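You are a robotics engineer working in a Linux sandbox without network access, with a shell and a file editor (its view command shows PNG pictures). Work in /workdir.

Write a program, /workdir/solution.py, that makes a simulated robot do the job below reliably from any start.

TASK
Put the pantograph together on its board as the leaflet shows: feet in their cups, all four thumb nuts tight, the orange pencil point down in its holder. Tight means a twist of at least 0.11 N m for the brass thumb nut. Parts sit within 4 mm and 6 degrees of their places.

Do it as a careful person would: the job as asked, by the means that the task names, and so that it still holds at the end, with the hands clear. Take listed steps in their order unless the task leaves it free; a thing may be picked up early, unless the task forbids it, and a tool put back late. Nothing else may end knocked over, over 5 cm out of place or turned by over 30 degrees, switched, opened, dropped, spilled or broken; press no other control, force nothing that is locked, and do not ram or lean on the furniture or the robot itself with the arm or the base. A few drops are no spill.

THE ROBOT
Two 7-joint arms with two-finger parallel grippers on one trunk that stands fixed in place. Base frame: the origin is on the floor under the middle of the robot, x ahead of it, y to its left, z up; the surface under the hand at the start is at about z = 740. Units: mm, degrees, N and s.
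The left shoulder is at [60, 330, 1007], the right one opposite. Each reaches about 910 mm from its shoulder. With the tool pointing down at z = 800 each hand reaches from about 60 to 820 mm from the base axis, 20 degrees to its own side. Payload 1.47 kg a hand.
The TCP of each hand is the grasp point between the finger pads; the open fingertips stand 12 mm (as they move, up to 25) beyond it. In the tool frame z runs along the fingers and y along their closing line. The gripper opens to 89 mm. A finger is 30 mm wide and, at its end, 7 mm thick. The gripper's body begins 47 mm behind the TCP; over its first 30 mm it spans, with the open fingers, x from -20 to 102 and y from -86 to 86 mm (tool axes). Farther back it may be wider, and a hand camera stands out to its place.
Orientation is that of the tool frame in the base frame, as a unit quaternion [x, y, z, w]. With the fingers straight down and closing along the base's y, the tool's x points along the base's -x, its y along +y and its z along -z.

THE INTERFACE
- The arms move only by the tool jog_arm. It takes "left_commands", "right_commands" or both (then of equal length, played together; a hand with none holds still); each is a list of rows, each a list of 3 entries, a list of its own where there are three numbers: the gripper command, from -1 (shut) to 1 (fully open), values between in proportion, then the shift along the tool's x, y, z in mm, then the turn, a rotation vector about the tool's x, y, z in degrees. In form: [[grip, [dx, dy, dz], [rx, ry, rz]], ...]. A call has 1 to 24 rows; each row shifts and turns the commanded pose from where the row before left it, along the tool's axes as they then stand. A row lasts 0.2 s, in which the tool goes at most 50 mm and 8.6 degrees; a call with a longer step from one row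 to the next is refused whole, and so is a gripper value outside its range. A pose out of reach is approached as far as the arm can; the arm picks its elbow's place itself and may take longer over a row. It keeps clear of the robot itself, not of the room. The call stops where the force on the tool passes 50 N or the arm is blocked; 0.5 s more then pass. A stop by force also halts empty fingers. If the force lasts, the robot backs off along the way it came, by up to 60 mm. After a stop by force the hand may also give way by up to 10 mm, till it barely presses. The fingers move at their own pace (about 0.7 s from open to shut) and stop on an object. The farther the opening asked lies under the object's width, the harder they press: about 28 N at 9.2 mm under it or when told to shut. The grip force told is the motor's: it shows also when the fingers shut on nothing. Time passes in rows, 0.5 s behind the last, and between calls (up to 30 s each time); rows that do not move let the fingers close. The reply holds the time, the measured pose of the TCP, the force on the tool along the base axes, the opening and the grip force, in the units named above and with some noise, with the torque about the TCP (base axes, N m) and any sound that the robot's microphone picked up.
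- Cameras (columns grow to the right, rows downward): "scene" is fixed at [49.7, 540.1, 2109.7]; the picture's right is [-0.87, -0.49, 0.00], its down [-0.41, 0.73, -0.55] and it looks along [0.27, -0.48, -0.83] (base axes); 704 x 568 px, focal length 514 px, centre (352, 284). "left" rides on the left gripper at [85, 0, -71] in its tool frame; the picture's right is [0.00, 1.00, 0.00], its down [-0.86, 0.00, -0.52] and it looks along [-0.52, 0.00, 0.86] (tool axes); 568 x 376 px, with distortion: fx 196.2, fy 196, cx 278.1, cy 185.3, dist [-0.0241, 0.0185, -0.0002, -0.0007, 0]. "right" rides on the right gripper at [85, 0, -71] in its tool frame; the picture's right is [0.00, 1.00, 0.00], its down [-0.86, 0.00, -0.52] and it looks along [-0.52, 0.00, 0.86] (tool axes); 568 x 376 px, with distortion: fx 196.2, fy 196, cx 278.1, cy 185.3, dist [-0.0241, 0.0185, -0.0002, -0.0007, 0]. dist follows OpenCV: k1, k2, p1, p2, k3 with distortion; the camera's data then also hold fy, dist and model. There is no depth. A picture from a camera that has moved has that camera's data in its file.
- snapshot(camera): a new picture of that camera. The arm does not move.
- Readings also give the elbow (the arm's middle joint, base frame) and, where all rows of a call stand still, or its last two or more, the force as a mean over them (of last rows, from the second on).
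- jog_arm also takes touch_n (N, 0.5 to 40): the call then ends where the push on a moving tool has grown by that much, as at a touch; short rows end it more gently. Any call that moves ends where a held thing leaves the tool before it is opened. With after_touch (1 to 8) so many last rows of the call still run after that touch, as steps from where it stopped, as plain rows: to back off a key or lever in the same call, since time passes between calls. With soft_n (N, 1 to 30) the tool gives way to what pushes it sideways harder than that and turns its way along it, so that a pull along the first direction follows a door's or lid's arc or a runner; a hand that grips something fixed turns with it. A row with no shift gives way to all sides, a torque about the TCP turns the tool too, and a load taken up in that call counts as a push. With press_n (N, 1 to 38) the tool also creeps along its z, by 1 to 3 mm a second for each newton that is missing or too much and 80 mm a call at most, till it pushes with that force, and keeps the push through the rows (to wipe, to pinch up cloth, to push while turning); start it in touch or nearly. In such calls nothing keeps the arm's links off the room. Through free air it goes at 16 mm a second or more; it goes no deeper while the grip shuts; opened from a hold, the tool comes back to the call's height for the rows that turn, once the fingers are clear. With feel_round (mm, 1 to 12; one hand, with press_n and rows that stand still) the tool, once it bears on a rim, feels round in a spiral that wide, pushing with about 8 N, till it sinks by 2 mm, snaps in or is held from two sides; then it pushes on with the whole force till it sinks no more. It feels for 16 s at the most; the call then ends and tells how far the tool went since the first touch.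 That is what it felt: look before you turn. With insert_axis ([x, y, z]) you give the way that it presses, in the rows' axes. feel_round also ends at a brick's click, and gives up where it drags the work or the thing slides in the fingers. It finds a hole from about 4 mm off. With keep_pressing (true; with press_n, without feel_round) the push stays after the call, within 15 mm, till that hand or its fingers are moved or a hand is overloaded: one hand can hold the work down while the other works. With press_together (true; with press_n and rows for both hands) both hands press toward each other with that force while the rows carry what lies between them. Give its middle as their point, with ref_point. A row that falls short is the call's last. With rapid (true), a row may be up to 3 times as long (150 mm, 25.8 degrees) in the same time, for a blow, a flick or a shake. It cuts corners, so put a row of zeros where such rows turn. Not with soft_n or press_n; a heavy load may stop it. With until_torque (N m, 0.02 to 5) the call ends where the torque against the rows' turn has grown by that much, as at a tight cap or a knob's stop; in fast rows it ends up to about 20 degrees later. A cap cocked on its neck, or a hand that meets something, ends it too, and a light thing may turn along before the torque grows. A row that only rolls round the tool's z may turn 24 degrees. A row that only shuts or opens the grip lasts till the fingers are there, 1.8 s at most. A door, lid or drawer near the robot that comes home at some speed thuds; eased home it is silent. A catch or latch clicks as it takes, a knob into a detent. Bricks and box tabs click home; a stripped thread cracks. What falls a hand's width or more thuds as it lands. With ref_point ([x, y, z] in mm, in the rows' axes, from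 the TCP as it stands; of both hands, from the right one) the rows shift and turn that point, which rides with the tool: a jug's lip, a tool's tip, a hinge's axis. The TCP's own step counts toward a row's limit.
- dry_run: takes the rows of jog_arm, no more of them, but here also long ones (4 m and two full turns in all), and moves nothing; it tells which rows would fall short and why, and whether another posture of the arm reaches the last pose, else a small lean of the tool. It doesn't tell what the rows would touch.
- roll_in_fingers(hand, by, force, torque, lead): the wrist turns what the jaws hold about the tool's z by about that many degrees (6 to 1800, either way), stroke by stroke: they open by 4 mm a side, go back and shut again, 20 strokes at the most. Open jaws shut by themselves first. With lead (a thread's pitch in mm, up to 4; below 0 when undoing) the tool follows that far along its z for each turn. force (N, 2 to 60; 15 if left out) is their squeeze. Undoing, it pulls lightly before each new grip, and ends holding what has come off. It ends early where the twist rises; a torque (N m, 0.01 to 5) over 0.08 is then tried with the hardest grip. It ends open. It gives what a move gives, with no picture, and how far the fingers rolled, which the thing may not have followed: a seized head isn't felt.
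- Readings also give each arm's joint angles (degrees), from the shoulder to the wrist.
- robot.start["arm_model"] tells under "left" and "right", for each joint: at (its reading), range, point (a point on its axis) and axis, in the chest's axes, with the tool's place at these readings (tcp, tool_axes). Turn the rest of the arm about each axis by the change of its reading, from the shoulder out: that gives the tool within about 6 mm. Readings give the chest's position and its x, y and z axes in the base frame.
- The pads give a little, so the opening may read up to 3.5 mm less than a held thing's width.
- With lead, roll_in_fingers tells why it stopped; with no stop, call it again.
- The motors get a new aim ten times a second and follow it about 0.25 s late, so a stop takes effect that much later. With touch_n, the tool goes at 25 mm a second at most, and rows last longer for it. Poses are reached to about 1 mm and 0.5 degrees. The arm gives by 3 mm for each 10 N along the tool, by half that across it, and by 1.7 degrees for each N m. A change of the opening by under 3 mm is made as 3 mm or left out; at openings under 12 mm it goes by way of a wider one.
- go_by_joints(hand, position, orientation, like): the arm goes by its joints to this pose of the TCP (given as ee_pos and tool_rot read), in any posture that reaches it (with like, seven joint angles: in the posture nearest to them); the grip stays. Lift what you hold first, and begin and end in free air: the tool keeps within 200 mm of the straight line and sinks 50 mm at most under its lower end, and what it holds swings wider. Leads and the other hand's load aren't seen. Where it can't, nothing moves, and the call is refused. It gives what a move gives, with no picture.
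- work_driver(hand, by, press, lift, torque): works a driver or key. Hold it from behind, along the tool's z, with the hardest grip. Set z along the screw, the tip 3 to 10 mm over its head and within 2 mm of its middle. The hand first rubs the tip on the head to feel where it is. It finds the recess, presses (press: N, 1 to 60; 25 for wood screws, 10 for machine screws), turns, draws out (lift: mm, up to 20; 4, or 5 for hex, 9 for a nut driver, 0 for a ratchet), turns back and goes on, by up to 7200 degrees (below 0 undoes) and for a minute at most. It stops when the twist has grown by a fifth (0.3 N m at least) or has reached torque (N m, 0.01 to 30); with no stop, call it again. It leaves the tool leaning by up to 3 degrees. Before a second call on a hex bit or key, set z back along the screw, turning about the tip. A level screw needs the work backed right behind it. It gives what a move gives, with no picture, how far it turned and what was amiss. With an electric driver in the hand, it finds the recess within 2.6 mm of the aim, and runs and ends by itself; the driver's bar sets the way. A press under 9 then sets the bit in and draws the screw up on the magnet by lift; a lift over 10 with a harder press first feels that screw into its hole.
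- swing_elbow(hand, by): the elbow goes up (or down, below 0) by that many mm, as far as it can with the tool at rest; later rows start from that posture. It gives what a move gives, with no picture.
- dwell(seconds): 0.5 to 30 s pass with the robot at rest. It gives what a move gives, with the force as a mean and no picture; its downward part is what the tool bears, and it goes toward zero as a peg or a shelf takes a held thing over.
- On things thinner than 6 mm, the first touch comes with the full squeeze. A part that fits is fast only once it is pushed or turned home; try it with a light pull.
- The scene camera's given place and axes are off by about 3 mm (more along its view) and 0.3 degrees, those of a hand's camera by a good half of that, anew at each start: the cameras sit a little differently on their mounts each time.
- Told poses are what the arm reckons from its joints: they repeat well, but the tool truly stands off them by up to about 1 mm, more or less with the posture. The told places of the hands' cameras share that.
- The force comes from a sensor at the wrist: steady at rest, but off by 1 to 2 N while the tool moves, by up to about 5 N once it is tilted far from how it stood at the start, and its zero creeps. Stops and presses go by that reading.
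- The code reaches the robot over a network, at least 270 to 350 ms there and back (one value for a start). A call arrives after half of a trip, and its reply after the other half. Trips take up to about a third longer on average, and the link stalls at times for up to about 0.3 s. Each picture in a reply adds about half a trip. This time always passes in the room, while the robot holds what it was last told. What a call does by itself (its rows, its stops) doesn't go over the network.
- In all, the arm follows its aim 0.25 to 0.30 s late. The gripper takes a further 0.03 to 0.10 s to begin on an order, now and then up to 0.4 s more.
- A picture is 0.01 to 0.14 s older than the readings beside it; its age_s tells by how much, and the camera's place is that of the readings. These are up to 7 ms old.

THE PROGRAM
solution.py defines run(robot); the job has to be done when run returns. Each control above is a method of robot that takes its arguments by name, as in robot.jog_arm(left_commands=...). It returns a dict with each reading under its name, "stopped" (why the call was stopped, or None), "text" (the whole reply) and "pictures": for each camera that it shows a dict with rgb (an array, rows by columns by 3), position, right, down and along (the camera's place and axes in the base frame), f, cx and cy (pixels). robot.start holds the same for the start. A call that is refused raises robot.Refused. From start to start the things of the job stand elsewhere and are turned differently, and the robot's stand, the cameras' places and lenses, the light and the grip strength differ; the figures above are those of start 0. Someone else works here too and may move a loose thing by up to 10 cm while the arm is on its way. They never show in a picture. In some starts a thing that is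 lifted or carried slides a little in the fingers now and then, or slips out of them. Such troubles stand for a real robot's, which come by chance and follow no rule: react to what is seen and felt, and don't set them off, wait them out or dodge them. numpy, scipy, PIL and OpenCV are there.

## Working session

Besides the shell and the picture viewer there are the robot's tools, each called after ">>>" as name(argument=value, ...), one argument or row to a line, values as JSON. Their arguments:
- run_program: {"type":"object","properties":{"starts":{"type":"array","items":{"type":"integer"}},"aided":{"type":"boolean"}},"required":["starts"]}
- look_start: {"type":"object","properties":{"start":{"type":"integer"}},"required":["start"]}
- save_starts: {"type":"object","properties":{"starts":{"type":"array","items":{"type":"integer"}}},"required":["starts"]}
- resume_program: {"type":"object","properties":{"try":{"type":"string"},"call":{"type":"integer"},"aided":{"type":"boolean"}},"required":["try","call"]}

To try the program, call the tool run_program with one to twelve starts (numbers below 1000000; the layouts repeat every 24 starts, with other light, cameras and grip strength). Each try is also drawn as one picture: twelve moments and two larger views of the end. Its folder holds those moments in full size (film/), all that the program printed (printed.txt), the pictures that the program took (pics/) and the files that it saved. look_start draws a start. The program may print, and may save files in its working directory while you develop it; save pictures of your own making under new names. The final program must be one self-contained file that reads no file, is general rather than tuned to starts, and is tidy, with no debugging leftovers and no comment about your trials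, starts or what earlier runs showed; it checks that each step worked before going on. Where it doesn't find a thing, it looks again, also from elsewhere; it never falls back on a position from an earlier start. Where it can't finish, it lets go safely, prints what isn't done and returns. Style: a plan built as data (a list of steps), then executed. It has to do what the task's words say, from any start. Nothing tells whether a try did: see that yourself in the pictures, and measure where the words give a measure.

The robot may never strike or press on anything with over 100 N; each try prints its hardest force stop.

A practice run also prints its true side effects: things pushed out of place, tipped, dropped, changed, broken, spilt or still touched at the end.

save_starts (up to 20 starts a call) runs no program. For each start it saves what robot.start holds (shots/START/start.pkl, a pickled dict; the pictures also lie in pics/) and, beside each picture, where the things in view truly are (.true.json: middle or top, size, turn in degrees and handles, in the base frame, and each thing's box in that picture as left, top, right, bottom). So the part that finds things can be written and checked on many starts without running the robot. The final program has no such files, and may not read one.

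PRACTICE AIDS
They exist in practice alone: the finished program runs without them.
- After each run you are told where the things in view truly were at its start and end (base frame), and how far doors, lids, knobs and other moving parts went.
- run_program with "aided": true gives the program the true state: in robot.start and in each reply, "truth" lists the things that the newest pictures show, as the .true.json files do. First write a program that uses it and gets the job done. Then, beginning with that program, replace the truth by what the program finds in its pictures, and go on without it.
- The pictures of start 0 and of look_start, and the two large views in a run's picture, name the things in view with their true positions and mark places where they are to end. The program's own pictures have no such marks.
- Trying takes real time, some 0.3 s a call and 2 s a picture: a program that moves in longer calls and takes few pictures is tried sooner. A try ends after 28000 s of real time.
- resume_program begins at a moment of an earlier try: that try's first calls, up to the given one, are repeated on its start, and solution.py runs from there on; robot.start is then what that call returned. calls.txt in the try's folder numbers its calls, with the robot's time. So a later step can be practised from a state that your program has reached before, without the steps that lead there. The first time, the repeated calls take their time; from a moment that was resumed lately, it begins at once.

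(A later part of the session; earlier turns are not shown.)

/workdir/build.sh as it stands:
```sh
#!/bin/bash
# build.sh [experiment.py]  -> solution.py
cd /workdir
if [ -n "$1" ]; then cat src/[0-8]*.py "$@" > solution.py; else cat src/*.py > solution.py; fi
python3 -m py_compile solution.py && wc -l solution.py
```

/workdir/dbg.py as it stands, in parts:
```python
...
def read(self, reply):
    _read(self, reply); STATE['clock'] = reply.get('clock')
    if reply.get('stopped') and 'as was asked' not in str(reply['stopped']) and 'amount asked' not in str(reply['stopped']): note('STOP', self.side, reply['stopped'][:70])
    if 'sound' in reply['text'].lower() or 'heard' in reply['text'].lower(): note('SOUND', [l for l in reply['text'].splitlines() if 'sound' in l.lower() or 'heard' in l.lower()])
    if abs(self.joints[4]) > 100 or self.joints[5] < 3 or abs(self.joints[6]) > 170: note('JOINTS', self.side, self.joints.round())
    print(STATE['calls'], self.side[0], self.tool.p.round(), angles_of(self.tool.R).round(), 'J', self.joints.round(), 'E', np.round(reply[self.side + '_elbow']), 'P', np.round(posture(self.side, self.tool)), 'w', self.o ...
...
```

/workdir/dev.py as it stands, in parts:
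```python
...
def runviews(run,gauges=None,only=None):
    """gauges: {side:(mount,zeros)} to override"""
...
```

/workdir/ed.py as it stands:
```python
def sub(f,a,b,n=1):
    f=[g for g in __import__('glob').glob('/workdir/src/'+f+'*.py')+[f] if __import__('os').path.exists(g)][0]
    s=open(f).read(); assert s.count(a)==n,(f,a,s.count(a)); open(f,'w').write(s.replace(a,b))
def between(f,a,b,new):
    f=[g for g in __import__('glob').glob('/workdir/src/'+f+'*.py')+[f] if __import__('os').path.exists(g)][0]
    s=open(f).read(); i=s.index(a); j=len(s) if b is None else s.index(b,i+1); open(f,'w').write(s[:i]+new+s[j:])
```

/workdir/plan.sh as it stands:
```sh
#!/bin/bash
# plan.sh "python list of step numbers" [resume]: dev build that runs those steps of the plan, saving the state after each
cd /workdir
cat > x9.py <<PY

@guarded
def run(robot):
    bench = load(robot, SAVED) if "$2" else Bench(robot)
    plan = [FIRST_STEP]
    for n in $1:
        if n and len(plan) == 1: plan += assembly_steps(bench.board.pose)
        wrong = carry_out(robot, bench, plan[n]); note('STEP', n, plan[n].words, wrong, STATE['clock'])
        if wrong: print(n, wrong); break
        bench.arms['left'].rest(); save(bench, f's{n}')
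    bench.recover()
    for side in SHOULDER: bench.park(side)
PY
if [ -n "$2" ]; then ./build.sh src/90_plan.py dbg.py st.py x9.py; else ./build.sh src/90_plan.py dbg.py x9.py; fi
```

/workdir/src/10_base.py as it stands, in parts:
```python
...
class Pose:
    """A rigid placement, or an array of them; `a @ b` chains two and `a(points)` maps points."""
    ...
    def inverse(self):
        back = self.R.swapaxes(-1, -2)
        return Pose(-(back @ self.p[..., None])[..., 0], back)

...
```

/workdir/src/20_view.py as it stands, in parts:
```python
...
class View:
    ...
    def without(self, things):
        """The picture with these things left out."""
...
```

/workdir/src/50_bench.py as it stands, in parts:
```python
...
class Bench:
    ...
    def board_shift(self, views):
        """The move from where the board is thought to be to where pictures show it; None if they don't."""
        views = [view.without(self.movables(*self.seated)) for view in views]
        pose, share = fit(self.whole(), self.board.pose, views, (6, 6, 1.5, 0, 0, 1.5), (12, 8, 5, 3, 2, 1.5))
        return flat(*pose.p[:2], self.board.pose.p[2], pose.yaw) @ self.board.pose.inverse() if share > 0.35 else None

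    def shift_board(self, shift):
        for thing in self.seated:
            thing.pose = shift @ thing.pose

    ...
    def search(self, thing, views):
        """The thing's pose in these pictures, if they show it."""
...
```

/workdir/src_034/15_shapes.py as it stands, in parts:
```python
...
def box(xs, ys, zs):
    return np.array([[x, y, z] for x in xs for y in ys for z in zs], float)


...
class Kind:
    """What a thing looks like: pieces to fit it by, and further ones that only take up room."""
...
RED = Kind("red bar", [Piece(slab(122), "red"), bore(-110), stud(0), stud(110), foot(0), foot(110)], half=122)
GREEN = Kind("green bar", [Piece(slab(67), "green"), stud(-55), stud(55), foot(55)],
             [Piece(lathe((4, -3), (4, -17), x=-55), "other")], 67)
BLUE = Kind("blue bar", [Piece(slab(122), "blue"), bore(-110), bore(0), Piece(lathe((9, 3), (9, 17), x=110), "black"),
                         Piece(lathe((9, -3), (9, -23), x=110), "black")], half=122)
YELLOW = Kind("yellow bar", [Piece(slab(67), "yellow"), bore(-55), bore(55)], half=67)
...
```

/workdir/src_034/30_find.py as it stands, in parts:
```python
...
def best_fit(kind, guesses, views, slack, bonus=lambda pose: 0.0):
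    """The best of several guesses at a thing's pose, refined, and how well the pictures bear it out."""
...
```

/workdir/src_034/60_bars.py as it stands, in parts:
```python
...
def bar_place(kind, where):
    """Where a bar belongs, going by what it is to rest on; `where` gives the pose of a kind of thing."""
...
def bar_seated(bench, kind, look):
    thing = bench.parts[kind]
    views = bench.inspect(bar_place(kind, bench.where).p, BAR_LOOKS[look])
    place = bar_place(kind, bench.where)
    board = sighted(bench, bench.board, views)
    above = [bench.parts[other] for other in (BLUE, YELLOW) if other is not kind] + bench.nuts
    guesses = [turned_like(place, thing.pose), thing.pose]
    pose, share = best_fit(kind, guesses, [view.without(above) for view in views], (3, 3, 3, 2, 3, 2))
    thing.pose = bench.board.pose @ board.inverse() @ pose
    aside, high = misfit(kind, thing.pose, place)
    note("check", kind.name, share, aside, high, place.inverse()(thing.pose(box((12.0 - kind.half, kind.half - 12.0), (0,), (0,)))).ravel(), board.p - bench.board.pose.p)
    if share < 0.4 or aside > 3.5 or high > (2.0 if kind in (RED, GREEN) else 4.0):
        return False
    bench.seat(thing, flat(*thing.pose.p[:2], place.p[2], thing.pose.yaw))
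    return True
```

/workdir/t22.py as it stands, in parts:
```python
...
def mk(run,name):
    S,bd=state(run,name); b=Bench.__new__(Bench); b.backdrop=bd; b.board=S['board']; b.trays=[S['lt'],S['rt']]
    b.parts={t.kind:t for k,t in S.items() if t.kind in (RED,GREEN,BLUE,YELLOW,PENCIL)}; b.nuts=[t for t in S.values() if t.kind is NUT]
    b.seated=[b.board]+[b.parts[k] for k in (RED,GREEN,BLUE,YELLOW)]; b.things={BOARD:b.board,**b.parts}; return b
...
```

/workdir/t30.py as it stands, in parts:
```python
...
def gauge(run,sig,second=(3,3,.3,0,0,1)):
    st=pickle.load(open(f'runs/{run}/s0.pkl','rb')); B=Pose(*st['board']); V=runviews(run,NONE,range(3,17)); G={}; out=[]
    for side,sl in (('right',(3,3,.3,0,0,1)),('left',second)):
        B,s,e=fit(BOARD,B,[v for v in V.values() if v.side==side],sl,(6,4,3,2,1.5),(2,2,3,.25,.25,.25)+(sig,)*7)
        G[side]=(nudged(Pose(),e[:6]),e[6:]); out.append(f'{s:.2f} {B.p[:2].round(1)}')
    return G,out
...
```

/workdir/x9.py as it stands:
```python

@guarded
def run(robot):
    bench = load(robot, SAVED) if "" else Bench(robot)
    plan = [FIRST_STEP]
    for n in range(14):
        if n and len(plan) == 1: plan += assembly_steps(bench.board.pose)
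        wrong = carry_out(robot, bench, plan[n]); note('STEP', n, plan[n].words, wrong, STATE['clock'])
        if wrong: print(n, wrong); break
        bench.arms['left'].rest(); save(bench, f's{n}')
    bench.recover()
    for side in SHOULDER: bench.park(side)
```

View /workdir/v/a.png

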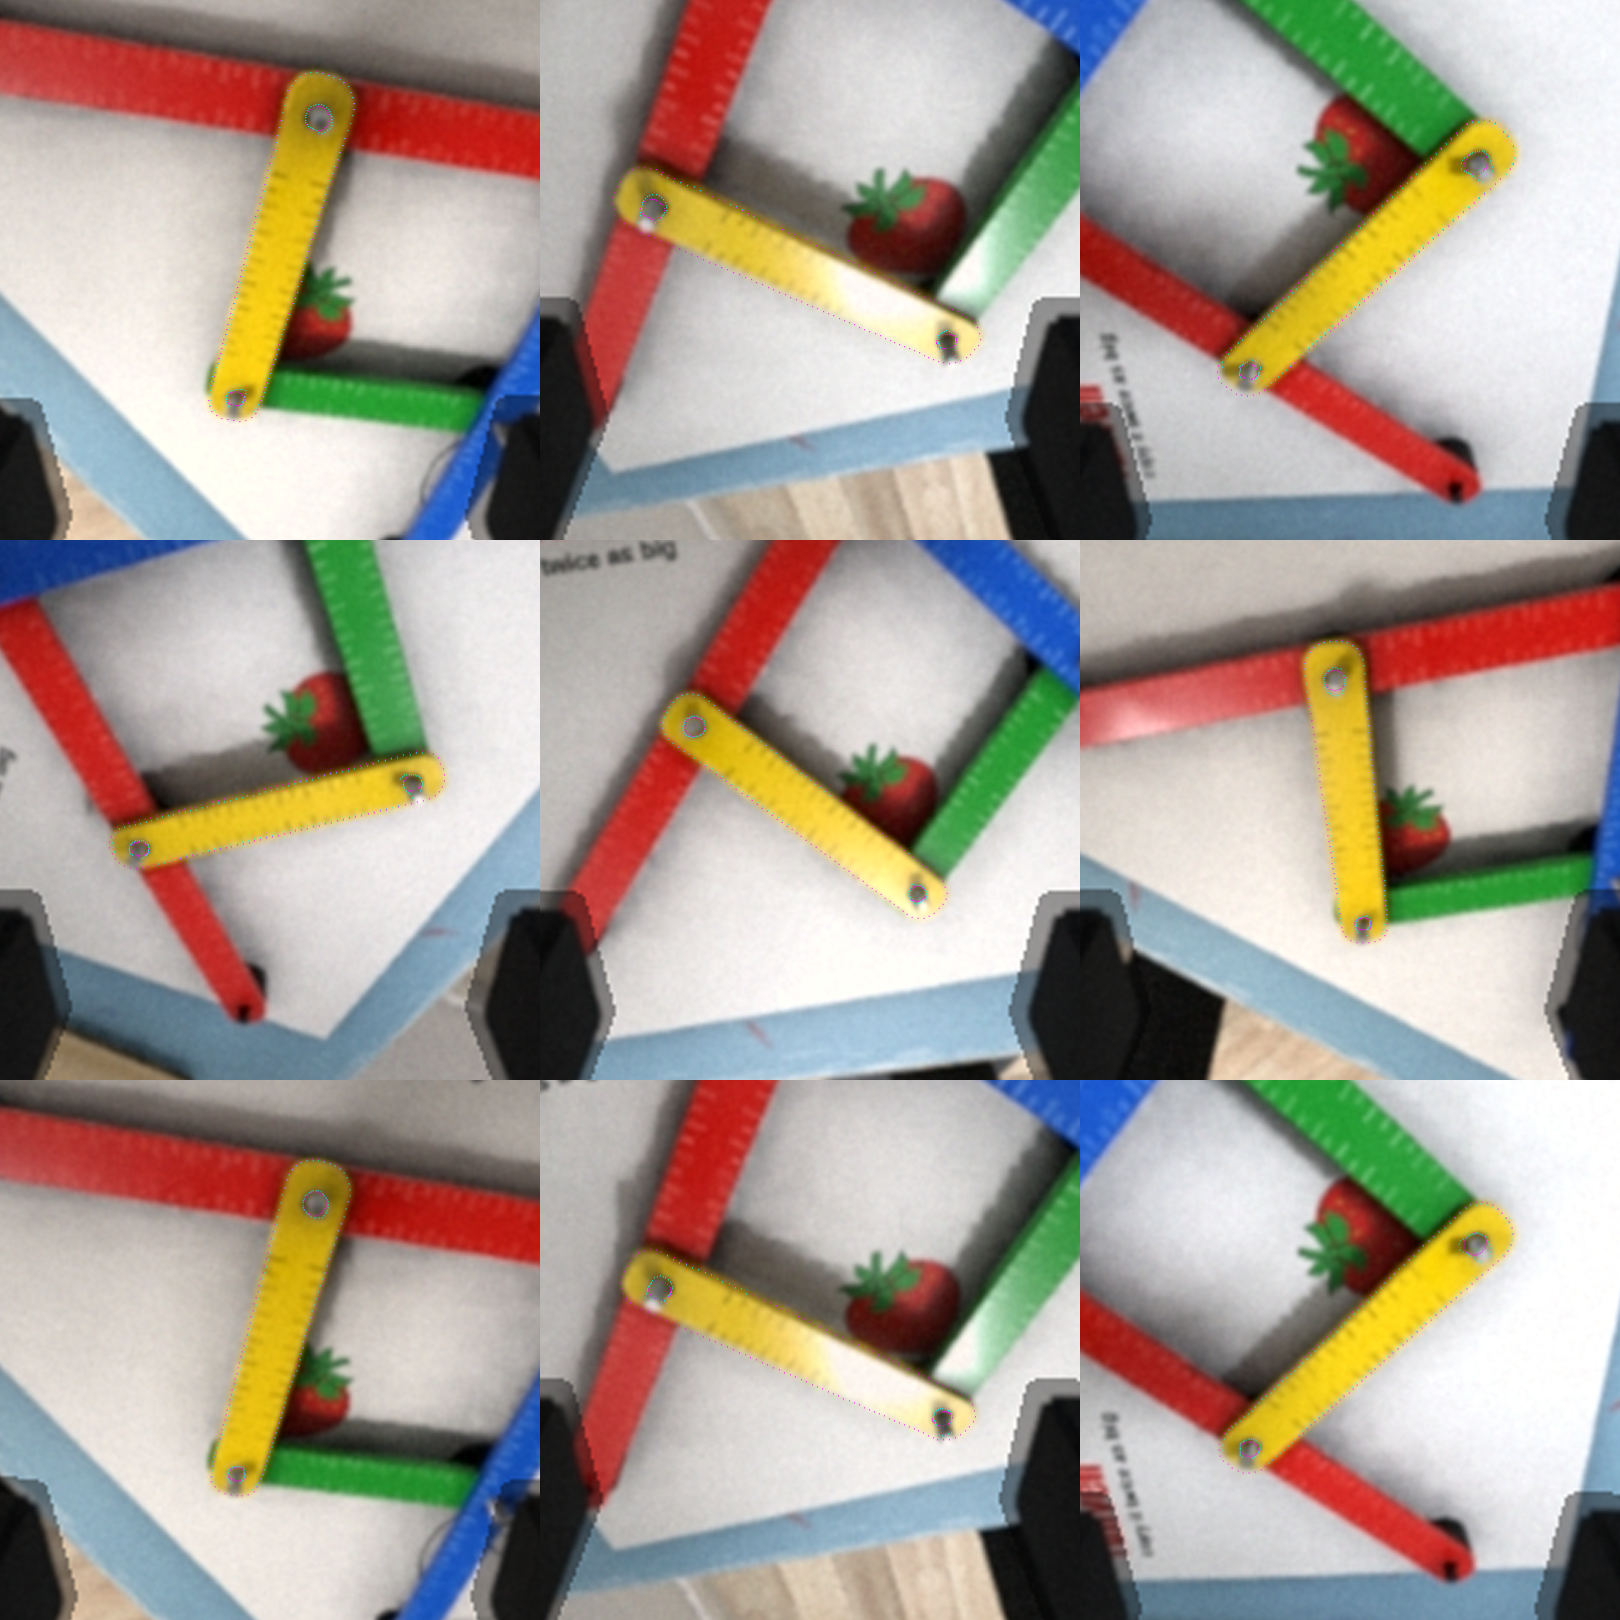

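```bash
cd /workdir; cat > t32.py <<'E'
from t30 import *
for run in sys.argv[1:]:
  G,out=gauge(run,.12); L=open(f'runs/{run}/log.txt').read().splitlines(); res=[]
  for kind,s in ((RED,1),(GREEN,2),(BLUE,3),(YELLOW,4)):
    i=[k for k,l in enumerate(L) if f'check {kind.name}' in l][-1 if run!='034_start31' else 0]; n=int(re.search(r' p(\d+)\]',L[i]).group(1)); V=runviews(run,G,range(n-2,n+1)); views=list(V.values())
    b=mk(run,f's{min(s,3)}'); b.seated=b.seated[:s]; b.shift_board(b.board_shift(views) or Pose()); place=bar_place(kind,b.where)
    for K in (kind,Kind('',[p for p in kind.fitted if not p.hole],kind.solids[len([p for p in kind.fitted if not p.hole]):],kind.half)):
        above=[b.parts[o] for o in (BLUE,YELLOW) if o is not kind]+b.nuts
        pose,share=best_fit(K,[place],[v.without(above) for v in views],(3,3,3,2,3,2))
        res.append('%.2f %4.1f %4.1f'%(share,*place.inverse()(pose(box((12-kind.half,kind.half-12),(0,),(0,))))[:,2]))
  print(f'{run:12s}',' | '.join(res[k] for k in (0,1,2,4,5,6,7)),flush=True)
E
R=$(ls -d runs/034_start* runs/027_start{9,10,13,19,21,22} | sed 's/runs\///'); echo $R | tr ' ' '\n' | xargs -P2 -n5 python3 t32.py 2>&1 | sort | cut -c1-160
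```

```text
027_start10  0.83  1.0  0.4 | 0.83  1.0  0.4 | 0.80  0.3 -0.1 | 0.82  0.9  0.3 | 0.86  1.0  0.2 | 0.67  0.4  1.6 | 0.68  1.3  1.9
027_start13  0.82  0.7  1.1 | 0.83  0.8  1.1 | 0.81  0.6  0.2 | 0.80  0.8  0.1 | 0.85  0.8  0.1 | 0.61  0.7  1.3 | 0.59  0.8  1.5
027_start19  0.85  1.2  0.8 | 0.87  1.3  0.7 | 0.76  0.4  0.0 | 0.77  0.9  0.5 | 0.80  1.3  0.3 | 0.74  0.3  1.1 | 0.79  0.1  1.5
027_start21  0.76  0.1  0.1 | 0.76 -0.2  0.2 | 0.75  0.2  0.2 | 0.79  0.9  0.3 | 0.82  0.8  0.4 | 0.64  0.7  0.8 | 0.62  1.4  1.2
027_start22  0.77  0.1 -0.2 | 0.77 -0.2 -0.1 | 0.75  0.6  0.1 | 0.82  1.3  1.4 | 0.87  1.4  1.4 | 0.62  0.5  1.5 | 0.58  3.5  2.8
027_start9   0.89  0.9  0.5 | 0.91  1.0  0.6 | 0.77  0.6  0.1 | 0.79  0.9  0.3 | 0.82  1.0  0.3 | 0.68  0.5  1.3 | 0.70  0.7  1.4
034_start15  0.78  0.6  0.3 | 0.78  0.4  0.3 | 0.73  0.8  0.1 | 0.80  1.0  1.0 | 0.85  1.1  1.0 | 0.60  1.7  2.3 | 0.59  3.6  2.4
034_start17  0.78  0.7  0.5 | 0.78  0.7  0.5 | 0.77  0.6  0.4 | 0.80  1.0  0.1 | 0.83  1.1  0.1 | 0.67  0.1  0.7 | 0.68  1.4  1.7
034_start20  0.79  1.1  1.1 | 0.79  1.3  1.0 | 0.78  0.8  0.6 | 0.83  0.7  0.6 | 0.87  0.8  0.6 | 0.64  0.7  1.1 | 0.65  2.3  1.9
034_start25  0.82  0.3 -0.4 | 0.83  0.4 -0.4 | 0.77  0.6  0.3 | 0.79  0.7  0.5 | 0.82  0.9  0.5 | 0.68  0.9  0.4 | 0.67  1.1  0.4
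034_start31  0.76  0.8  0.3 | 0.76  0.6  0.3 | 0.70  1.0  0.6 | 0.81  0.8 -0.0 | 0.85  0.8 -0.1 | 0.57  1.6  3.3 | 0.55  3.4  3.5
034_start35  0.81  0.0  0.2 | 0.83 -0.2  0.3 | 0.81  0.8  0.6 | 0.81  0.4  0.5 | 0.84  0.4  0.5 | 0.62  1.2  0.6 | 0.62  1.8  2.4
034_start36  0.80  0.4 -0.1 | 0.80  0.4 -0.1 | 0.77  1.2  0.2 | 0.83  0.9  0.6 | 0.87  1.0  0.6 | 0.64  1.0  1.0 | 0.64  2.0  1.2
034_start38  0.77  0.6  0.6 | 0.77  0.8  0.6 | 0.72  0.6  0.9 | 0.76  1.1  0.9 | 0.79  1.4  0.8 | 0.64  0.5  1.1 | 0.63  1.2  1.3
034_start47  0.76  0.9  0.7 | 0.76  0.9  0.7 | 0.71  0.9  0.5 | 0.76  1.2  1.5 | 0.79  1.2  1.7 | 0.60  2.2  2.1 | 0.60  2.8  2.6
034_start51  0.81  1.5  1.0 | 0.82  1.6  1.0 | 0.78  1.1  0.3 | 0.83  0.7  0.0 | 0.88  0.7  0.0 | 0.65  0.4  1.1 | 0.65  1.4  1.4
034_start53  0.81  0.6  0.7 | 0.82  0.7  0.6 | 0.73  0.5  0.3 | 0.83  0.6  0.6 | 0.87  0.8  0.5 | 0.63  1.3  0.7 | 0.64  1.7  1.4
034_start54  0.82  1.0  0.7 | 0.83  1.1  0.6 | 0.69  1.2  1.0 | 0.79  1.0  0.6 | 0.83  1.2  0.4 | 0.64  0.1  0.4 | 0.64  0.3  0.8
```

```bash
cd /workdir; python3 - <<'E'
from ed import *
sub('60','(2.0 if kind in (RED, GREEN) else 4.0)','(2.0 if kind in (RED, GREEN) else 5.0)')
E
./plan.sh "range(14)"; rm -rf src_035; cp -r src src_035
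```

```text
1987 solution.py
```

>>> run_program(
  starts=[31,26,28,32,33,34,37,40,42,43,45,46],
)

```text
start 31: the program ran to its end; ended at 2365 s after 1127 calls; force stops 0; side effects: none; picture: runs/035_start31/film.png
truly, at the start (base frame, mm): pantograph board middle [664.0, 118.0, 760.0], turned -87.0 degrees; red pantograph bar middle [723.0, 460.0, 768.0], turned -6.0 degrees; green pantograph bar middle [775.0, 398.0, 768.0], turned -172.0 degrees; blue pantograph bar middle [533.0, -215.0, 751.0], turned -88.0 degrees; yellow pantograph bar middle [705.0, -198.0, 773.0], turned 1.0 degrees; jumbo pencil middle [738.0, 520.0, 801.0], turned -96.0 degrees; brass thumb nut middle [822.0, -334.0, 748.0], turned -21.0 degrees; brass thumb nut middle [769.0, -335.0, 748.0], turned 178.0 degrees; brass thumb nut middle [602.0, -216.0, 757.0], turned -28.0 degrees; brass thumb nut middle [678.0, -314.0, 748.0], turned -102.0 degrees
truly, at the end (base frame, mm): pantograph board middle [662.0, 117.0, 760.0], turned -88.0 degrees; red pantograph bar middle [678.0, 209.0, 771.0], turned -40.0 degrees; green pantograph bar middle [642.0, 97.0, 771.0], turned -40.0 degrees; blue pantograph bar middle [684.0, 62.0, 772.0], turned -135.0 degrees; yellow pantograph bar middle [639.0, 171.0, 775.0], turned 44.0 degrees; jumbo pencil middle [606.0, -16.0, 804.0], turned 154.0 degrees; brass thumb nut middle [762.0, 138.0, 786.0], turned -35.0 degrees; brass thumb nut middle [684.0, 62.0, 786.0], turned 136.0 degrees; brass thumb nut middle [600.0, 133.0, 786.0], turned 80.0 degrees; brass thumb nut middle [678.0, 209.0, 786.0], turned 53.0 degrees; lower bar board middle [722.0, 460.0, 765.0], turned -96.0 degrees; upper bar board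 middle [705.0, -198.0, 755.0], turned -89.0 degrees

start 26: the program ran to its end; ended at 2478 s after 1249 calls; force stops 0; side effects: none; picture: runs/035_start26/film.png
truly, at the start (base frame, mm): pantograph board middle [715.0, 45.0, 760.0], turned -95.0 degrees; red pantograph bar middle [683.0, 423.0, 768.0], turned -14.0 degrees; green pantograph bar middle [596.0, 367.0, 768.0], turned -33.0 degrees; blue pantograph bar middle [678.0, -209.0, 770.0], turned 1.0 degrees; yellow pantograph bar middle [679.0, -269.0, 773.0], turned 1.0 degrees; jumbo pencil middle [707.0, 480.0, 801.0], turned -104.0 degrees; brass thumb nut middle [699.0, -301.0, 757.0], turned -160.0 degrees; brass thumb nut middle [618.0, -338.0, 757.0], turned 15.0 degrees; brass thumb nut middle [546.0, -299.0, 757.0], turned -67.0 degrees; brass thumb nut middle [736.0, -347.0, 757.0], turned -165.0 degrees; upper bar board middle [679.0, -269.0, 755.0], turned -89.0 degrees
truly, at the end (base frame, mm): pantograph board middle [715.0, 44.0, 760.0], turned -95.0 degrees; red pantograph bar middle [742.0, 134.0, 771.0], turned -47.0 degrees; green pantograph bar middle [692.0, 27.0, 771.0], turned -47.0 degrees; blue pantograph bar middle [729.0, -13.0, 772.0], turned -143.0 degrees; yellow pantograph bar middle [698.0, 101.0, 775.0], turned 37.0 degrees; jumbo pencil middle [642.0, -79.0, 804.0], turned 137.0 degrees; brass thumb nut middle [654.0, 68.0, 786.0], turned -61.0 degrees; brass thumb nut middle [817.0, 53.0, 786.0], turned 131.0 degrees; brass thumb nut middle [742.0, 134.0, 786.0], turned -103.0 degrees; brass thumb nut middle [729.0, -13.0, 786.0], turned -108.0 degrees; lower bar board middle [683.0, 423.0, 765.0], turned -104.0 degrees; upper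 bar board middle [679.0, -269.0, 755.0], turned -89.0 degrees

start 28: the program ran to its end; ended at 2690 s after 1334 calls; force stops 0; side effects: none; picture: runs/035_start28/film.png
truly, at the start (base frame, mm): pantograph board middle [694.0, 7.0, 760.0], turned -92.0 degrees; red pantograph bar middle [604.0, 392.0, 768.0], turned 2.0 degrees; green pantograph bar middle [662.0, 237.0, 759.0], turned 8.0 degrees; blue pantograph bar middle [692.0, -243.0, 770.0], turned 2.0 degrees; yellow pantograph bar middle [650.0, -299.0, 773.0], turned 0.0 degrees; jumbo pencil middle [676.0, 430.0, 801.0], turned -91.0 degrees; brass thumb nut middle [547.0, -336.0, 757.0], turned -64.0 degrees; brass thumb nut middle [799.0, -316.0, 750.0], turned 158.0 degrees; brass thumb nut middle [551.0, -408.0, 748.0], turned -97.0 degrees; brass thumb nut middle [651.0, -321.0, 757.0], turned 92.0 degrees; upper bar board middle [650.0, -299.0, 755.0], turned -90.0 degrees
truly, at the end (base frame, mm): pantograph board middle [693.0, 8.0, 760.0], turned -91.0 degrees; red pantograph bar middle [715.0, 98.0, 771.0], turned -43.0 degrees; green pantograph bar middle [672.0, -11.0, 771.0], turned -44.0 degrees; blue pantograph bar middle [712.0, -49.0, 772.0], turned -140.0 degrees; yellow pantograph bar middle [673.0, 62.0, 775.0], turned 41.0 degrees; jumbo pencil middle [628.0, -121.0, 804.0], turned 103.0 degrees; brass thumb nut middle [712.0, -49.0, 786.0], turned 14.0 degrees; brass thumb nut middle [715.0, 98.0, 786.0], turned -27.0 degrees; brass thumb nut middle [795.0, 23.0, 786.0], turned 18.0 degrees; brass thumb nut middle [632.0, 26.0, 786.0], turned 83.0 degrees; lower bar board middle [665.0, 370.0, 765.0], turned -91.0 degrees; upper bar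 board middle [650.0, -299.0, 755.0], turned -90.0 degrees

start 32: the program ran to its end; ended at 2587 s after 1234 calls; force stops 0; side effects: none; picture: runs/035_start32/film.png
truly, at the start (base frame, mm): pantograph board middle [707.0, 46.0, 760.0], turned -88.0 degrees; red pantograph bar middle [700.0, 388.0, 768.0], turned 1.0 degrees; green pantograph bar middle [766.0, 276.0, 759.0], turned 175.0 degrees; blue pantograph bar middle [671.0, -199.0, 770.0], turned 1.0 degrees; yellow pantograph bar middle [672.0, -259.0, 773.0], turned 1.0 degrees; jumbo pencil middle [708.0, 449.0, 801.0], turned -89.0 degrees; brass thumb nut middle [826.0, -382.0, 748.0], turned -175.0 degrees; brass thumb nut middle [628.0, -359.0, 750.0], turned 51.0 degrees; brass thumb nut middle [586.0, -256.0, 757.0], turned -43.0 degrees; brass thumb nut middle [583.0, -305.0, 757.0], turned -141.0 degrees; upper bar board middle [672.0, -259.0, 755.0], turned -89.0 degrees
truly, at the end (base frame, mm): pantograph board middle [707.0, 47.0, 760.0], turned -88.0 degrees; red pantograph bar middle [723.0, 138.0, 771.0], turned -40.0 degrees; green pantograph bar middle [686.0, 26.0, 771.0], turned -40.0 degrees; blue pantograph bar middle [729.0, -9.0, 772.0], turned -135.0 degrees; yellow pantograph bar middle [683.0, 100.0, 775.0], turned 45.0 degrees; jumbo pencil middle [650.0, -86.0, 804.0], turned 106.0 degrees; brass thumb nut middle [807.0, 68.0, 786.0], turned -137.0 degrees; brass thumb nut middle [729.0, -9.0, 786.0], turned 120.0 degrees; brass thumb nut middle [644.0, 61.0, 786.0], turned 22.0 degrees; brass thumb nut middle [723.0, 138.0, 786.0], turned -178.0 degrees; lower bar board middle [700.0, 388.0, 765.0], turned -89.0 degrees; upper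 bar board middle [672.0, -258.0, 755.0], turned -89.0 degrees

start 33: the program ran to its end; ended at 3733 s after 1894 calls; force stops 0; side effects: none; picture: runs/035_start33/film.png
truly, at the start (base frame, mm): pantograph board middle [684.0, 125.0, 760.0], turned -174.0 degrees; red pantograph bar middle [682.0, 406.0, 768.0], turned -14.0 degrees; green pantograph bar middle [668.0, 348.0, 768.0], turned -14.0 degrees; blue pantograph bar middle [556.0, -226.0, 754.0], turned 81.0 degrees; yellow pantograph bar middle [685.0, -245.0, 773.0], turned -9.0 degrees; jumbo pencil middle [706.0, 463.0, 801.0], turned -104.0 degrees; brass thumb nut middle [755.0, -241.0, 757.0], turned -150.0 degrees; brass thumb nut middle [606.0, -317.0, 757.0], turned -156.0 degrees; brass thumb nut middle [763.0, -319.0, 757.0], turned -84.0 degrees; brass thumb nut middle [810.0, -301.0, 757.0], turned -69.0 degrees; lower bar board middle [682.0, 406.0, 765.0], turned -104.0 degrees; upper bar board middle [685.0, -245.0, 755.0], turned -99.0 degrees
truly, at the end (base frame, mm): pantograph board middle [684.0, 125.0, 760.0], turned -175.0 degrees; red pantograph bar middle [777.0, 114.0, 771.0], turned -127.0 degrees; green pantograph bar middle [663.0, 145.0, 771.0], turned -127.0 degrees; blue pantograph bar middle [631.0, 100.0, 772.0], turned 126.0 degrees; yellow pantograph bar middle [736.0, 151.0, 775.0], turned -43.0 degrees; jumbo pencil middle [589.0, 105.0, 757.0], turned -124.0 degrees; brass thumb nut middle [696.0, 189.0, 786.0], turned -162.0 degrees; brass thumb nut middle [777.0, 114.0, 786.0], turned -122.0 degrees; brass thumb nut middle [711.0, 26.0, 786.0], turned -114.0 degrees; brass thumb nut middle [631.0, 101.0, 786.0],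 turned -82.0 degrees; lower bar board middle [682.0, 406.0, 765.0], turned -104.0 degrees; upper bar board middle [695.0, -245.0, 755.0], turned -100.0 degrees
13 no hand can get at the pencil

start 34: the program ran to its end; ended at 2632 s after 1279 calls; force stops 0; side effects: none; picture: runs/035_start34/film.png
truly, at the start (base frame, mm): pantograph board middle [712.0, 61.0, 760.0], turned -93.0 degrees; red pantograph bar middle [654.0, 419.0, 768.0], turned -9.0 degrees; green pantograph bar middle [570.0, 358.0, 764.0], turned 155.0 degrees; blue pantograph bar middle [685.0, -200.0, 770.0], turned 0.0 degrees; yellow pantograph bar middle [685.0, -260.0, 773.0], turned 0.0 degrees; jumbo pencil middle [696.0, 480.0, 801.0], turned -96.0 degrees; brass thumb nut middle [775.0, -320.0, 757.0], turned 153.0 degrees; brass thumb nut middle [594.0, -277.0, 757.0], turned 89.0 degrees; brass thumb nut middle [551.0, -244.0, 757.0], turned -162.0 degrees; brass thumb nut middle [667.0, -378.0, 748.0], turned 98.0 degrees; lower bar board middle [680.0, 421.0, 765.0], turned -96.0 degrees
truly, at the end (base frame, mm): pantograph board middle [712.0, 61.0, 760.0], turned -93.0 degrees; red pantograph bar middle [738.0, 151.0, 771.0], turned -46.0 degrees; green pantograph bar middle [690.0, 43.0, 771.0], turned -45.0 degrees; blue pantograph bar middle [729.0, 4.0, 772.0], turned -141.0 degrees; yellow pantograph bar middle [694.0, 117.0, 775.0], turned 39.0 degrees; jumbo pencil middle [642.0, -65.0, 804.0], turned 130.0 degrees; brass thumb nut middle [729.0, 3.0, 786.0], turned 108.0 degrees; brass thumb nut middle [738.0, 151.0, 786.0], turned 77.0 degrees; brass thumb nut middle [651.0, 82.0, 786.0], turned -171.0 degrees; brass thumb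 nut middle [815.0, 72.0, 786.0], turned 125.0 degrees; lower bar board middle [680.0, 421.0, 765.0], turned -96.0 degrees; upper bar board middle [685.0, -260.0, 755.0], turned -90.0 degrees

start 37: the program ran to its end; ended at 2850 s after 1434 calls; force stops 0; side effects: none; picture: runs/035_start37/film.png
truly, at the start (base frame, mm): pantograph board middle [695.0, -43.0, 760.0], turned -94.0 degrees; red pantograph bar middle [711.0, 321.0, 768.0], turned 14.0 degrees; green pantograph bar middle [725.0, 263.0, 768.0], turned 14.0 degrees; blue pantograph bar middle [682.0, -296.0, 770.0], turned 1.0 degrees; yellow pantograph bar middle [683.0, -356.0, 773.0], turned 1.0 degrees; jumbo pencil middle [706.0, 382.0, 801.0], turned -76.0 degrees; brass thumb nut middle [607.0, -445.0, 757.0], turned -25.0 degrees; brass thumb nut middle [778.0, -393.0, 757.0], turned -157.0 degrees; brass thumb nut middle [600.0, -394.0, 757.0], turned -54.0 degrees; brass thumb nut middle [834.0, -413.0, 752.0], turned -92.0 degrees; upper bar board middle [683.0, -356.0, 755.0], turned -89.0 degrees
truly, at the end (base frame, mm): pantograph board middle [695.0, -43.0, 760.0], turned -94.0 degrees; red pantograph bar middle [721.0, 46.0, 771.0], turned -46.0 degrees; green pantograph bar middle [672.0, -61.0, 771.0], turned -47.0 degrees; blue pantograph bar middle [710.0, -101.0, 772.0], turned -143.0 degrees; yellow pantograph bar middle [678.0, 12.0, 775.0], turned 38.0 degrees; jumbo pencil middle [621.0, -168.0, 804.0], turned -30.0 degrees; brass thumb nut middle [797.0, -34.0, 786.0], turned 50.0 degrees; brass thumb nut middle [710.0, -101.0, 786.0], turned -171.0 degrees; brass thumb nut middle [634.0, -21.0, 786.0], turned -110.0 degrees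; brass thumb nut middle [721.0, 46.0, 786.0], turned 173.0 degrees; upper bar board middle [683.0, -356.0, 755.0], turned -89.0 degrees; lower bar board middle [711.0, 321.0, 765.0], turned -76.0 degrees

start 40: the program ran to its end; ended at 2772 s after 1396 calls; force stops 0; side effects: none; picture: runs/035_start40/film.png
truly, at the start (base frame, mm): pantograph board middle [714.0, 118.0, 760.0], turned -94.0 degrees; red pantograph bar middle [694.0, 440.0, 768.0], turned 3.0 degrees; green pantograph bar middle [697.0, 380.0, 768.0], turned 3.0 degrees; blue pantograph bar middle [704.0, -137.0, 770.0], turned 12.0 degrees; yellow pantograph bar middle [735.0, -210.0, 773.0], turned 0.0 degrees; jumbo pencil middle [701.0, 501.0, 801.0], turned -87.0 degrees; brass thumb nut middle [706.0, -328.0, 748.0], turned -87.0 degrees; brass thumb nut middle [608.0, -223.0, 757.0], turned 71.0 degrees; brass thumb nut middle [661.0, -234.0, 757.0], turned 174.0 degrees; brass thumb nut middle [844.0, -329.0, 748.0], turned -83.0 degrees
truly, at the end (base frame, mm): pantograph board middle [714.0, 119.0, 760.0], turned -94.0 degrees; red pantograph bar middle [740.0, 208.0, 771.0], turned -46.0 degrees; green pantograph bar middle [691.0, 101.0, 771.0], turned -46.0 degrees; blue pantograph bar middle [729.0, 62.0, 772.0], turned -142.0 degrees; yellow pantograph bar middle [696.0, 175.0, 775.0], turned 38.0 degrees; jumbo pencil middle [642.0, -5.0, 804.0], turned 108.0 degrees; brass thumb nut middle [729.0, 62.0, 786.0], turned 7.0 degrees; brass thumb nut middle [653.0, 141.0, 786.0], turned -12.0 degrees; brass thumb nut middle [740.0, 208.0, 786.0], turned 164.0 degrees; brass thumb nut middle [816.0, 129.0, 786.0], turned 48.0 degrees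; lower bar board middle [694.0, 440.0, 765.0], turned -87.0 degrees; upper bar board middle [735.0, -210.0, 755.0], turned -90.0 degrees

start 42: the program ran to its end; ended at 3157 s after 1593 calls; force stops 0; side effects: none; picture: runs/035_start42/film.png
truly, at the start (base frame, mm): pantograph board middle [677.0, 79.0, 760.0], turned 1.0 degrees; red pantograph bar middle [648.0, 353.0, 768.0], turned -6.0 degrees; green pantograph bar middle [685.0, 288.0, 768.0], turned -20.0 degrees; blue pantograph bar middle [685.0, -200.0, 770.0], turned 0.0 degrees; yellow pantograph bar middle [685.0, -260.0, 773.0], turned 0.0 degrees; jumbo pencil middle [664.0, 412.0, 801.0], turned -96.0 degrees; brass thumb nut middle [747.0, -320.0, 757.0], turned -4.0 degrees; brass thumb nut middle [600.0, -358.0, 752.0], turned 92.0 degrees; brass thumb nut middle [796.0, -381.0, 748.0], turned -19.0 degrees; brass thumb nut middle [658.0, -379.0, 748.0], turned 134.0 degrees; lower bar board middle [648.0, 353.0, 765.0], turned -96.0 degrees
truly, at the end (base frame, mm): pantograph board middle [678.0, 79.0, 760.0], turned 1.0 degrees; red pantograph bar middle [586.0, 97.0, 771.0], turned 49.0 degrees; green pantograph bar middle [698.0, 59.0, 771.0], turned 49.0 degrees; blue pantograph bar middle [733.0, 101.0, 772.0], turned -47.0 degrees; yellow pantograph bar middle [624.0, 57.0, 775.0], turned -47.0 degrees; jumbo pencil middle [809.0, 21.0, 804.0], turned 128.0 degrees; brass thumb nut middle [586.0, 97.0, 786.0], turned -19.0 degrees; brass thumb nut middle [658.0, 180.0, 786.0], turned -121.0 degrees; brass thumb nut middle [734.0, 100.0, 786.0], turned 19.0 degrees; brass thumb nut middle [662.0, 17.0, 786.0], turned -82.0 degrees; lower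 bar board middle [648.0, 353.0, 765.0], turned -95.0 degrees; upper bar board middle [685.0, -261.0, 755.0], turned -90.0 degrees

start 43: the program ran to its end; ended at 3602 s after 1781 calls; force stops 0; side effects: none; picture: runs/035_start43/film.png
truly, at the start (base frame, mm): pantograph board middle [686.0, -32.0, 760.0], turned 176.0 degrees; red pantograph bar middle [711.0, 353.0, 768.0], turned 5.0 degrees; green pantograph bar middle [689.0, 247.0, 764.0], turned 157.0 degrees; blue pantograph bar middle [685.0, -250.0, 770.0], turned 0.0 degrees; yellow pantograph bar middle [685.0, -310.0, 773.0], turned 0.0 degrees; jumbo pencil middle [715.0, 414.0, 801.0], turned -85.0 degrees; brass thumb nut middle [822.0, -424.0, 748.0], turned 75.0 degrees; brass thumb nut middle [724.0, -387.0, 757.0], turned 146.0 degrees; brass thumb nut middle [589.0, -339.0, 757.0], turned 88.0 degrees; brass thumb nut middle [535.0, -364.0, 752.0], turned 90.0 degrees; upper bar board middle [685.0, -310.0, 755.0], turned -90.0 degrees
truly, at the end (base frame, mm): pantograph board middle [686.0, -31.0, 760.0], turned 176.0 degrees; red pantograph bar middle [776.0, -57.0, 771.0], turned -136.0 degrees; green pantograph bar middle [669.0, -9.0, 771.0], turned -136.0 degrees; blue pantograph bar middle [629.0, -47.0, 772.0], turned 128.0 degrees; yellow pantograph bar middle [742.0, -14.0, 775.0], turned -52.0 degrees; jumbo pencil middle [561.0, 40.0, 804.0], turned -86.0 degrees; brass thumb nut middle [776.0, -57.0, 786.0], turned 33.0 degrees; brass thumb nut middle [696.0, -134.0, 786.0], turned 79.0 degrees; brass thumb nut middle [629.0, -47.0, 786.0], turned 152.0 degrees; brass thumb nut middle [708.0, 29.0, 786.0], turned 96.0 degrees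; lower bar board middle [711.0, 353.0, 765.0], turned -85.0 degrees; upper bar board middle [685.0, -310.0, 755.0], turned -90.0 degrees

start 45: the program ran to its end; ended at 2387 s after 1131 calls; force stops 0; side effects: none; picture: runs/035_start45/film.png
truly, at the start (base frame, mm): pantograph board middle [684.0, -100.0, 760.0], turned 0.0 degrees; red pantograph bar middle [693.0, 266.0, 768.0], turned -11.0 degrees; green pantograph bar middle [699.0, 188.0, 764.0], turned -162.0 degrees; blue pantograph bar middle [693.0, -290.0, 770.0], turned -3.0 degrees; yellow pantograph bar middle [690.0, -350.0, 773.0], turned -3.0 degrees; jumbo pencil middle [714.0, 324.0, 801.0], turned -101.0 degrees; brass thumb nut middle [746.0, -465.0, 748.0], turned -59.0 degrees; brass thumb nut middle [632.0, -464.0, 748.0], turned -19.0 degrees; brass thumb nut middle [790.0, -354.0, 757.0], turned -158.0 degrees; brass thumb nut middle [604.0, -353.0, 757.0], turned 28.0 degrees; upper bar board middle [690.0, -350.0, 755.0], turned -93.0 degrees; lower bar board middle [693.0, 266.0, 765.0], turned -101.0 degrees
truly, at the end (base frame, mm): pantograph board middle [684.0, -100.0, 760.0], turned 0.0 degrees; red pantograph bar middle [593.0, -80.0, 771.0], turned 48.0 degrees; green pantograph bar middle [703.0, -121.0, 771.0], turned 48.0 degrees; blue pantograph bar middle [739.0, -80.0, 772.0], turned -48.0 degrees; yellow pantograph bar middle [629.0, -121.0, 775.0], turned -48.0 degrees; jumbo pencil middle [813.0, -163.0, 804.0], turned 148.0 degrees; brass thumb nut middle [665.0, -162.0, 786.0], turned -139.0 degrees; brass thumb nut middle [593.0, -80.0, 786.0], turned 60.0 degrees; upper bar board middle [690.0, -350.0, 755.0],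 turned -93.0 degrees; lower bar board middle [693.0, 266.0, 765.0], turned -101.0 degrees

start 46: the program ran to its end; ended at 2560 s after 1240 calls; force stops 0; side effects: none; picture: runs/035_start46/film.png
truly, at the start (base frame, mm): pantograph board middle [674.0, 63.0, 760.0], turned -84.0 degrees; red pantograph bar middle [669.0, 402.0, 768.0], turned 8.0 degrees; green pantograph bar middle [678.0, 345.0, 768.0], turned -162.0 degrees; blue pantograph bar middle [665.0, -203.0, 770.0], turned 6.0 degrees; yellow pantograph bar middle [672.0, -263.0, 773.0], turned 6.0 degrees; jumbo pencil middle [669.0, 464.0, 801.0], turned -82.0 degrees; brass thumb nut middle [554.0, -342.0, 757.0], turned -161.0 degrees; brass thumb nut middle [652.0, -364.0, 752.0], turned -155.0 degrees; brass thumb nut middle [819.0, -245.0, 751.0], turned -136.0 degrees; brass thumb nut middle [764.0, -261.0, 757.0], turned 152.0 degrees; upper bar board middle [672.0, -263.0, 755.0], turned -84.0 degrees
truly, at the end (base frame, mm): pantograph board middle [674.0, 63.0, 760.0], turned -84.0 degrees; red pantograph bar middle [684.0, 156.0, 771.0], turned -36.0 degrees; green pantograph bar middle [654.0, 43.0, 771.0], turned -36.0 degrees; blue pantograph bar middle [699.0, 10.0, 772.0], turned -132.0 degrees; yellow pantograph bar middle [647.0, 116.0, 775.0], turned 48.0 degrees; jumbo pencil middle [625.0, -71.0, 804.0], turned 111.0 degrees; brass thumb nut middle [772.0, 91.0, 786.0], turned -70.0 degrees; brass thumb nut middle [698.0, 10.0, 786.0], turned -26.0 degrees; brass thumb nut middle [684.0, 156.0, 786.0], turned 127.0 degrees; brass thumb nut middle [610.0, 75.0, 786.0], turned 144.0 degrees; lower bar board middle [668.0, 402.0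, 765.0], turned -82.0 degrees; upper bar board middle [672.0, -263.0, 755.0], turned -84.0 degrees
```

```bash
cd /workdir; for r in runs/035_start*; do echo "== $r $(grep -c ' STEP .* None' $r/log.txt) tight: $(grep ' tight ' $r/log.txt | awk '{print $5}' | tr '\n' ' ') gauge: $(grep 'fit survey' $r/log.txt | sed 's/.* s \([0-9.]*\) .*/\1/' | tr '\n' ' ')"; grep -E "RETRY|SOUND|JOINTS|Traceback|STOP" $r/log.txt | cut -c1-170 | awk '{k=$0; sub(/^[^]]*]/,"",k); if(c[k]++<2) print}' | head -12; done
```

```text
== runs/035_start26 14 tight: 0.20 0.20 0.01 0.21 0.23  gauge: 0.83 0.94 
== runs/035_start28 14 tight: 0.23 0.20 0.26 0.18  gauge: 0.92 0.93 
[192s c73 p20] STOP left stopped in row 4 (left hand): the held thing left the tool; the comman
[192s c73 p20] RETRY set the red bar in its place the red bar did not come up: stopped in row 4 (left hand): the held thing left the tool; the commanded pose is now the m
[523s c204 p47] STOP right stopped in row 5 (right hand): the held thing left the tool; the comma
[523s c204 p47] RETRY set the blue bar in its place the right hand did not get to [643. -85. 798.]: stopped in row 5 (right hand): the held thing left the tool; the comma
[4475s c1002 p137] STOP right stopped in row 13 (right hand): the held thing left the tool; the comm
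[4475s c1002 p137] RETRY set a nut on the red bar's end stud the right hand did not get to [773.  36. 839.]: stopped in row 13 (right hand): the held thing left the tool;
== runs/035_start31 14 tight: 0.24 0.22 0.21 0.21  gauge: 0.92 0.87 
[1901s c499 p87] RETRY set a nut on the red bar's middle stud the thumb nut is not in the fingers as it was
== runs/035_start32 14 tight: 0.21 0.22 0.20 0.17  gauge: 0.93 0.90 
== runs/035_start33 13 tight: 0.22 0.24 0.23 0.19  gauge: 0.92 0.93 
[980s c352 p73] STOP left stopped in row 7 (left hand): the held thing left the tool; the comman
[1002s c356 p74] RETRY set the yellow bar in its place the yellow bar is not in the fingers as it was
[1224s c434 p89] RETRY set a nut on the green bar's foot stud something is in the way of the fingers at the thumb nut
[1368s c481 p99] RETRY set a nut on the green bar's foot stud something is in the way of the fingers at the thumb nut
[4444s c1114 p168] RETRY set a nut on the red bar's middle stud something is in the way of the fingers at the thumb nut
[4555s c1169 p178] RETRY set a nut on the red bar's middle stud something is in the way of the fingers at the thumb nut
[6036s c1502 p221] RETRY set the pencil in its holder the pictures do not show it done
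[6091s c1522 p227] RETRY set the pencil in its holder no hand can get at the pencil
[6190s c1563 p238] RETRY set the pencil in its holder no hand can get at the pencil
== runs/035_start34 14 tight: 0.20 0.26 0.28 0.23  gauge: 0.93 0.85 
[174s c67 p20] RETRY set the red bar in its place the red bar is no longer where it was
== runs/035_start37 14 tight: 0.23 0.23 0.16 0.02 -0.02 -0.01 0.01 0.02 -0.01 0.01 0.20  gauge: 0.92 0.94 
[478s c182 p43] STOP right stopped in row 5 (right hand): the held thing left the tool; the comma
[478s c182 p43] RETRY set the blue bar in its place the right hand did not get to [763. -97. 838.]: stopped in row 5 (right hand): the held thing left the tool; the comma
[6330s c1321 p149] STOP left stopped in row 7 (left hand): the held thing left the tool; the comman
[6330s c1321 p149] SOUND (heard: thud)
[6330s c1321 p149] RETRY set the pencil in its holder the left hand did not get to [ 637. -144.  910.]: stopped in row 7 (left hand): the held thing left the tool; the co
== runs/035_start40 14 tight: 0.24 0.25 0.21 0.07 0.02 -0.01 0.02 0.20  gauge: 0.90 0.90 
[199s c74 p21] STOP left stopped in row 5 (left hand): the held thing left the tool; the comman
[199s c74 p21] RETRY set the red bar in its place the left hand did not get to [736. 257. 827.]: stopped in row 5 (left hand): the held thing left the tool; the commanded
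[613s c227 p51] STOP right stopped in row 4 (right hand): the held thing left the tool; the comma
[613s c227 p51] RETRY set the blue bar in its place the blue bar did not come up: stopped in row 4 (right hand): the held thing left the tool; the commanded pose is now t
[1161s c401 p84] STOP right stopped in row 4 (right hand): the held thing left the tool; the comma
[1161s c401 p84] RETRY set a nut on the green bar's tracer stud the right hand did not get to [647. 166. 837.]: stopped in row 4 (right hand): the held thing left the too
== runs/035_start42 14 tight: 0.21 0.20 0.24 0.20  gauge: 0.92 0.93 
[3095s c714 p102] STOP right stopped in row 4 (right hand): the held thing left the tool; the comma
[3095s c714 p102] RETRY set a nut on the green bar's tracer stud the thumb nut did not come up: stopped in row 4 (right hand): the held thing left the tool; the commanded
[3201s c762 p113] STOP right stopped in row 16 (right hand): the held thing left the tool; the comm
[3201s c762 p113] RETRY set a nut on the green bar's tracer stud the right hand did not get to [662.  44. 837.]: stopped in row 16 (right hand): the held thing left the t
[3313s c821 p130] RETRY set a nut on the green bar's tracer stud the thumb nut is not to be found
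[4396s c1072 p163] STOP right stopped in row 10 (right hand): the held thing left the tool; the comm
[4396s c1072 p163] RETRY set a nut on the green bar's foot stud the right hand did not get to [587. -36. 790.]: stopped in row 10 (right hand): the held thing left the to
[4529s c1134 p177] STOP right stopped in row 17 (right hand): the held thing left the tool; the comm
[4529s c1134 p177] RETRY set a nut on the green bar's foot stud the right hand did not get to [587. -36. 791.]: stopped in row 17 (right hand): the held thing left the to
[4643s c1199 p194] RETRY set a nut on the green bar's foot stud the thumb nut is not to be found
[4740s c1245 p204] STOP right stopped in row 4 (right hand): the held thing left the tool; the comma
[4740s c1245 p204] RETRY set a nut on the green bar's foot stud the thumb nut did not come up: stopped in row 4 (right hand): the held thing left the tool; the commanded 
== runs/035_start43 14 tight: 0.21 0.21 0.23 0.32  gauge: 0.91 0.94 
[538s c202 p47] RETRY set the green bar in its place the pictures do not show it done
[863s c311 p68] STOP right stopped in row 4 (right hand): the held thing left the tool; the comma
[863s c311 p68] RETRY set the blue bar in its place the blue bar did not come up: stopped in row 4 (right hand): the held thing left the tool; the commanded pose is now t
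[2693s c702 p120] STOP right stopped in row 8 (right hand): the held thing left the tool; the comma
[2693s c702 p120] RETRY set a nut on the red bar's end stud the right hand did not get to [ 722. -127.  836.]: stopped in row 8 (right hand): the held thing left the tool
[3969s c988 p160] JOINTS right [ 70.  27. -66. 135.  18.  29. 175.]
[3972s c990 p160] JOINTS right [ 70.  27. -66. 135.  18.  29. 175.]
[3976s c993 p161] JOINTS right [ 69.  30. -64. 135.  23.  28. 171.]
[5117s c1234 p184] RETRY set a nut on the red bar's middle stud the thumb nut is not in the fingers as it was
[5336s c1298 p198] STOP right stopped in row 8 (right hand): the held thing left the tool; the comma
[5336s c1298 p198] RETRY set a nut on the red bar's middle stud the right hand did not get to [569. -85. 796.]: stopped in row 8 (right hand): the held thing left the too
[5613s c1383 p220] STOP right stopped in row 6 (right hand): the held thing left the tool; the comma
== runs/035_start45 14 tight: 0.23 0.20 0.26 0.22  gauge: 0.90 0.87 
== runs/035_start46 14 tight: 0.21 0.21 0.20 0.16  gauge: 0.92 0.93 
[240s c90 p23] STOP left stopped in row 1 (left hand): the held thing left the tool; the comman
[263s c98 p24] RETRY set the red bar in its place the red bar is not in the fingers as it was
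```

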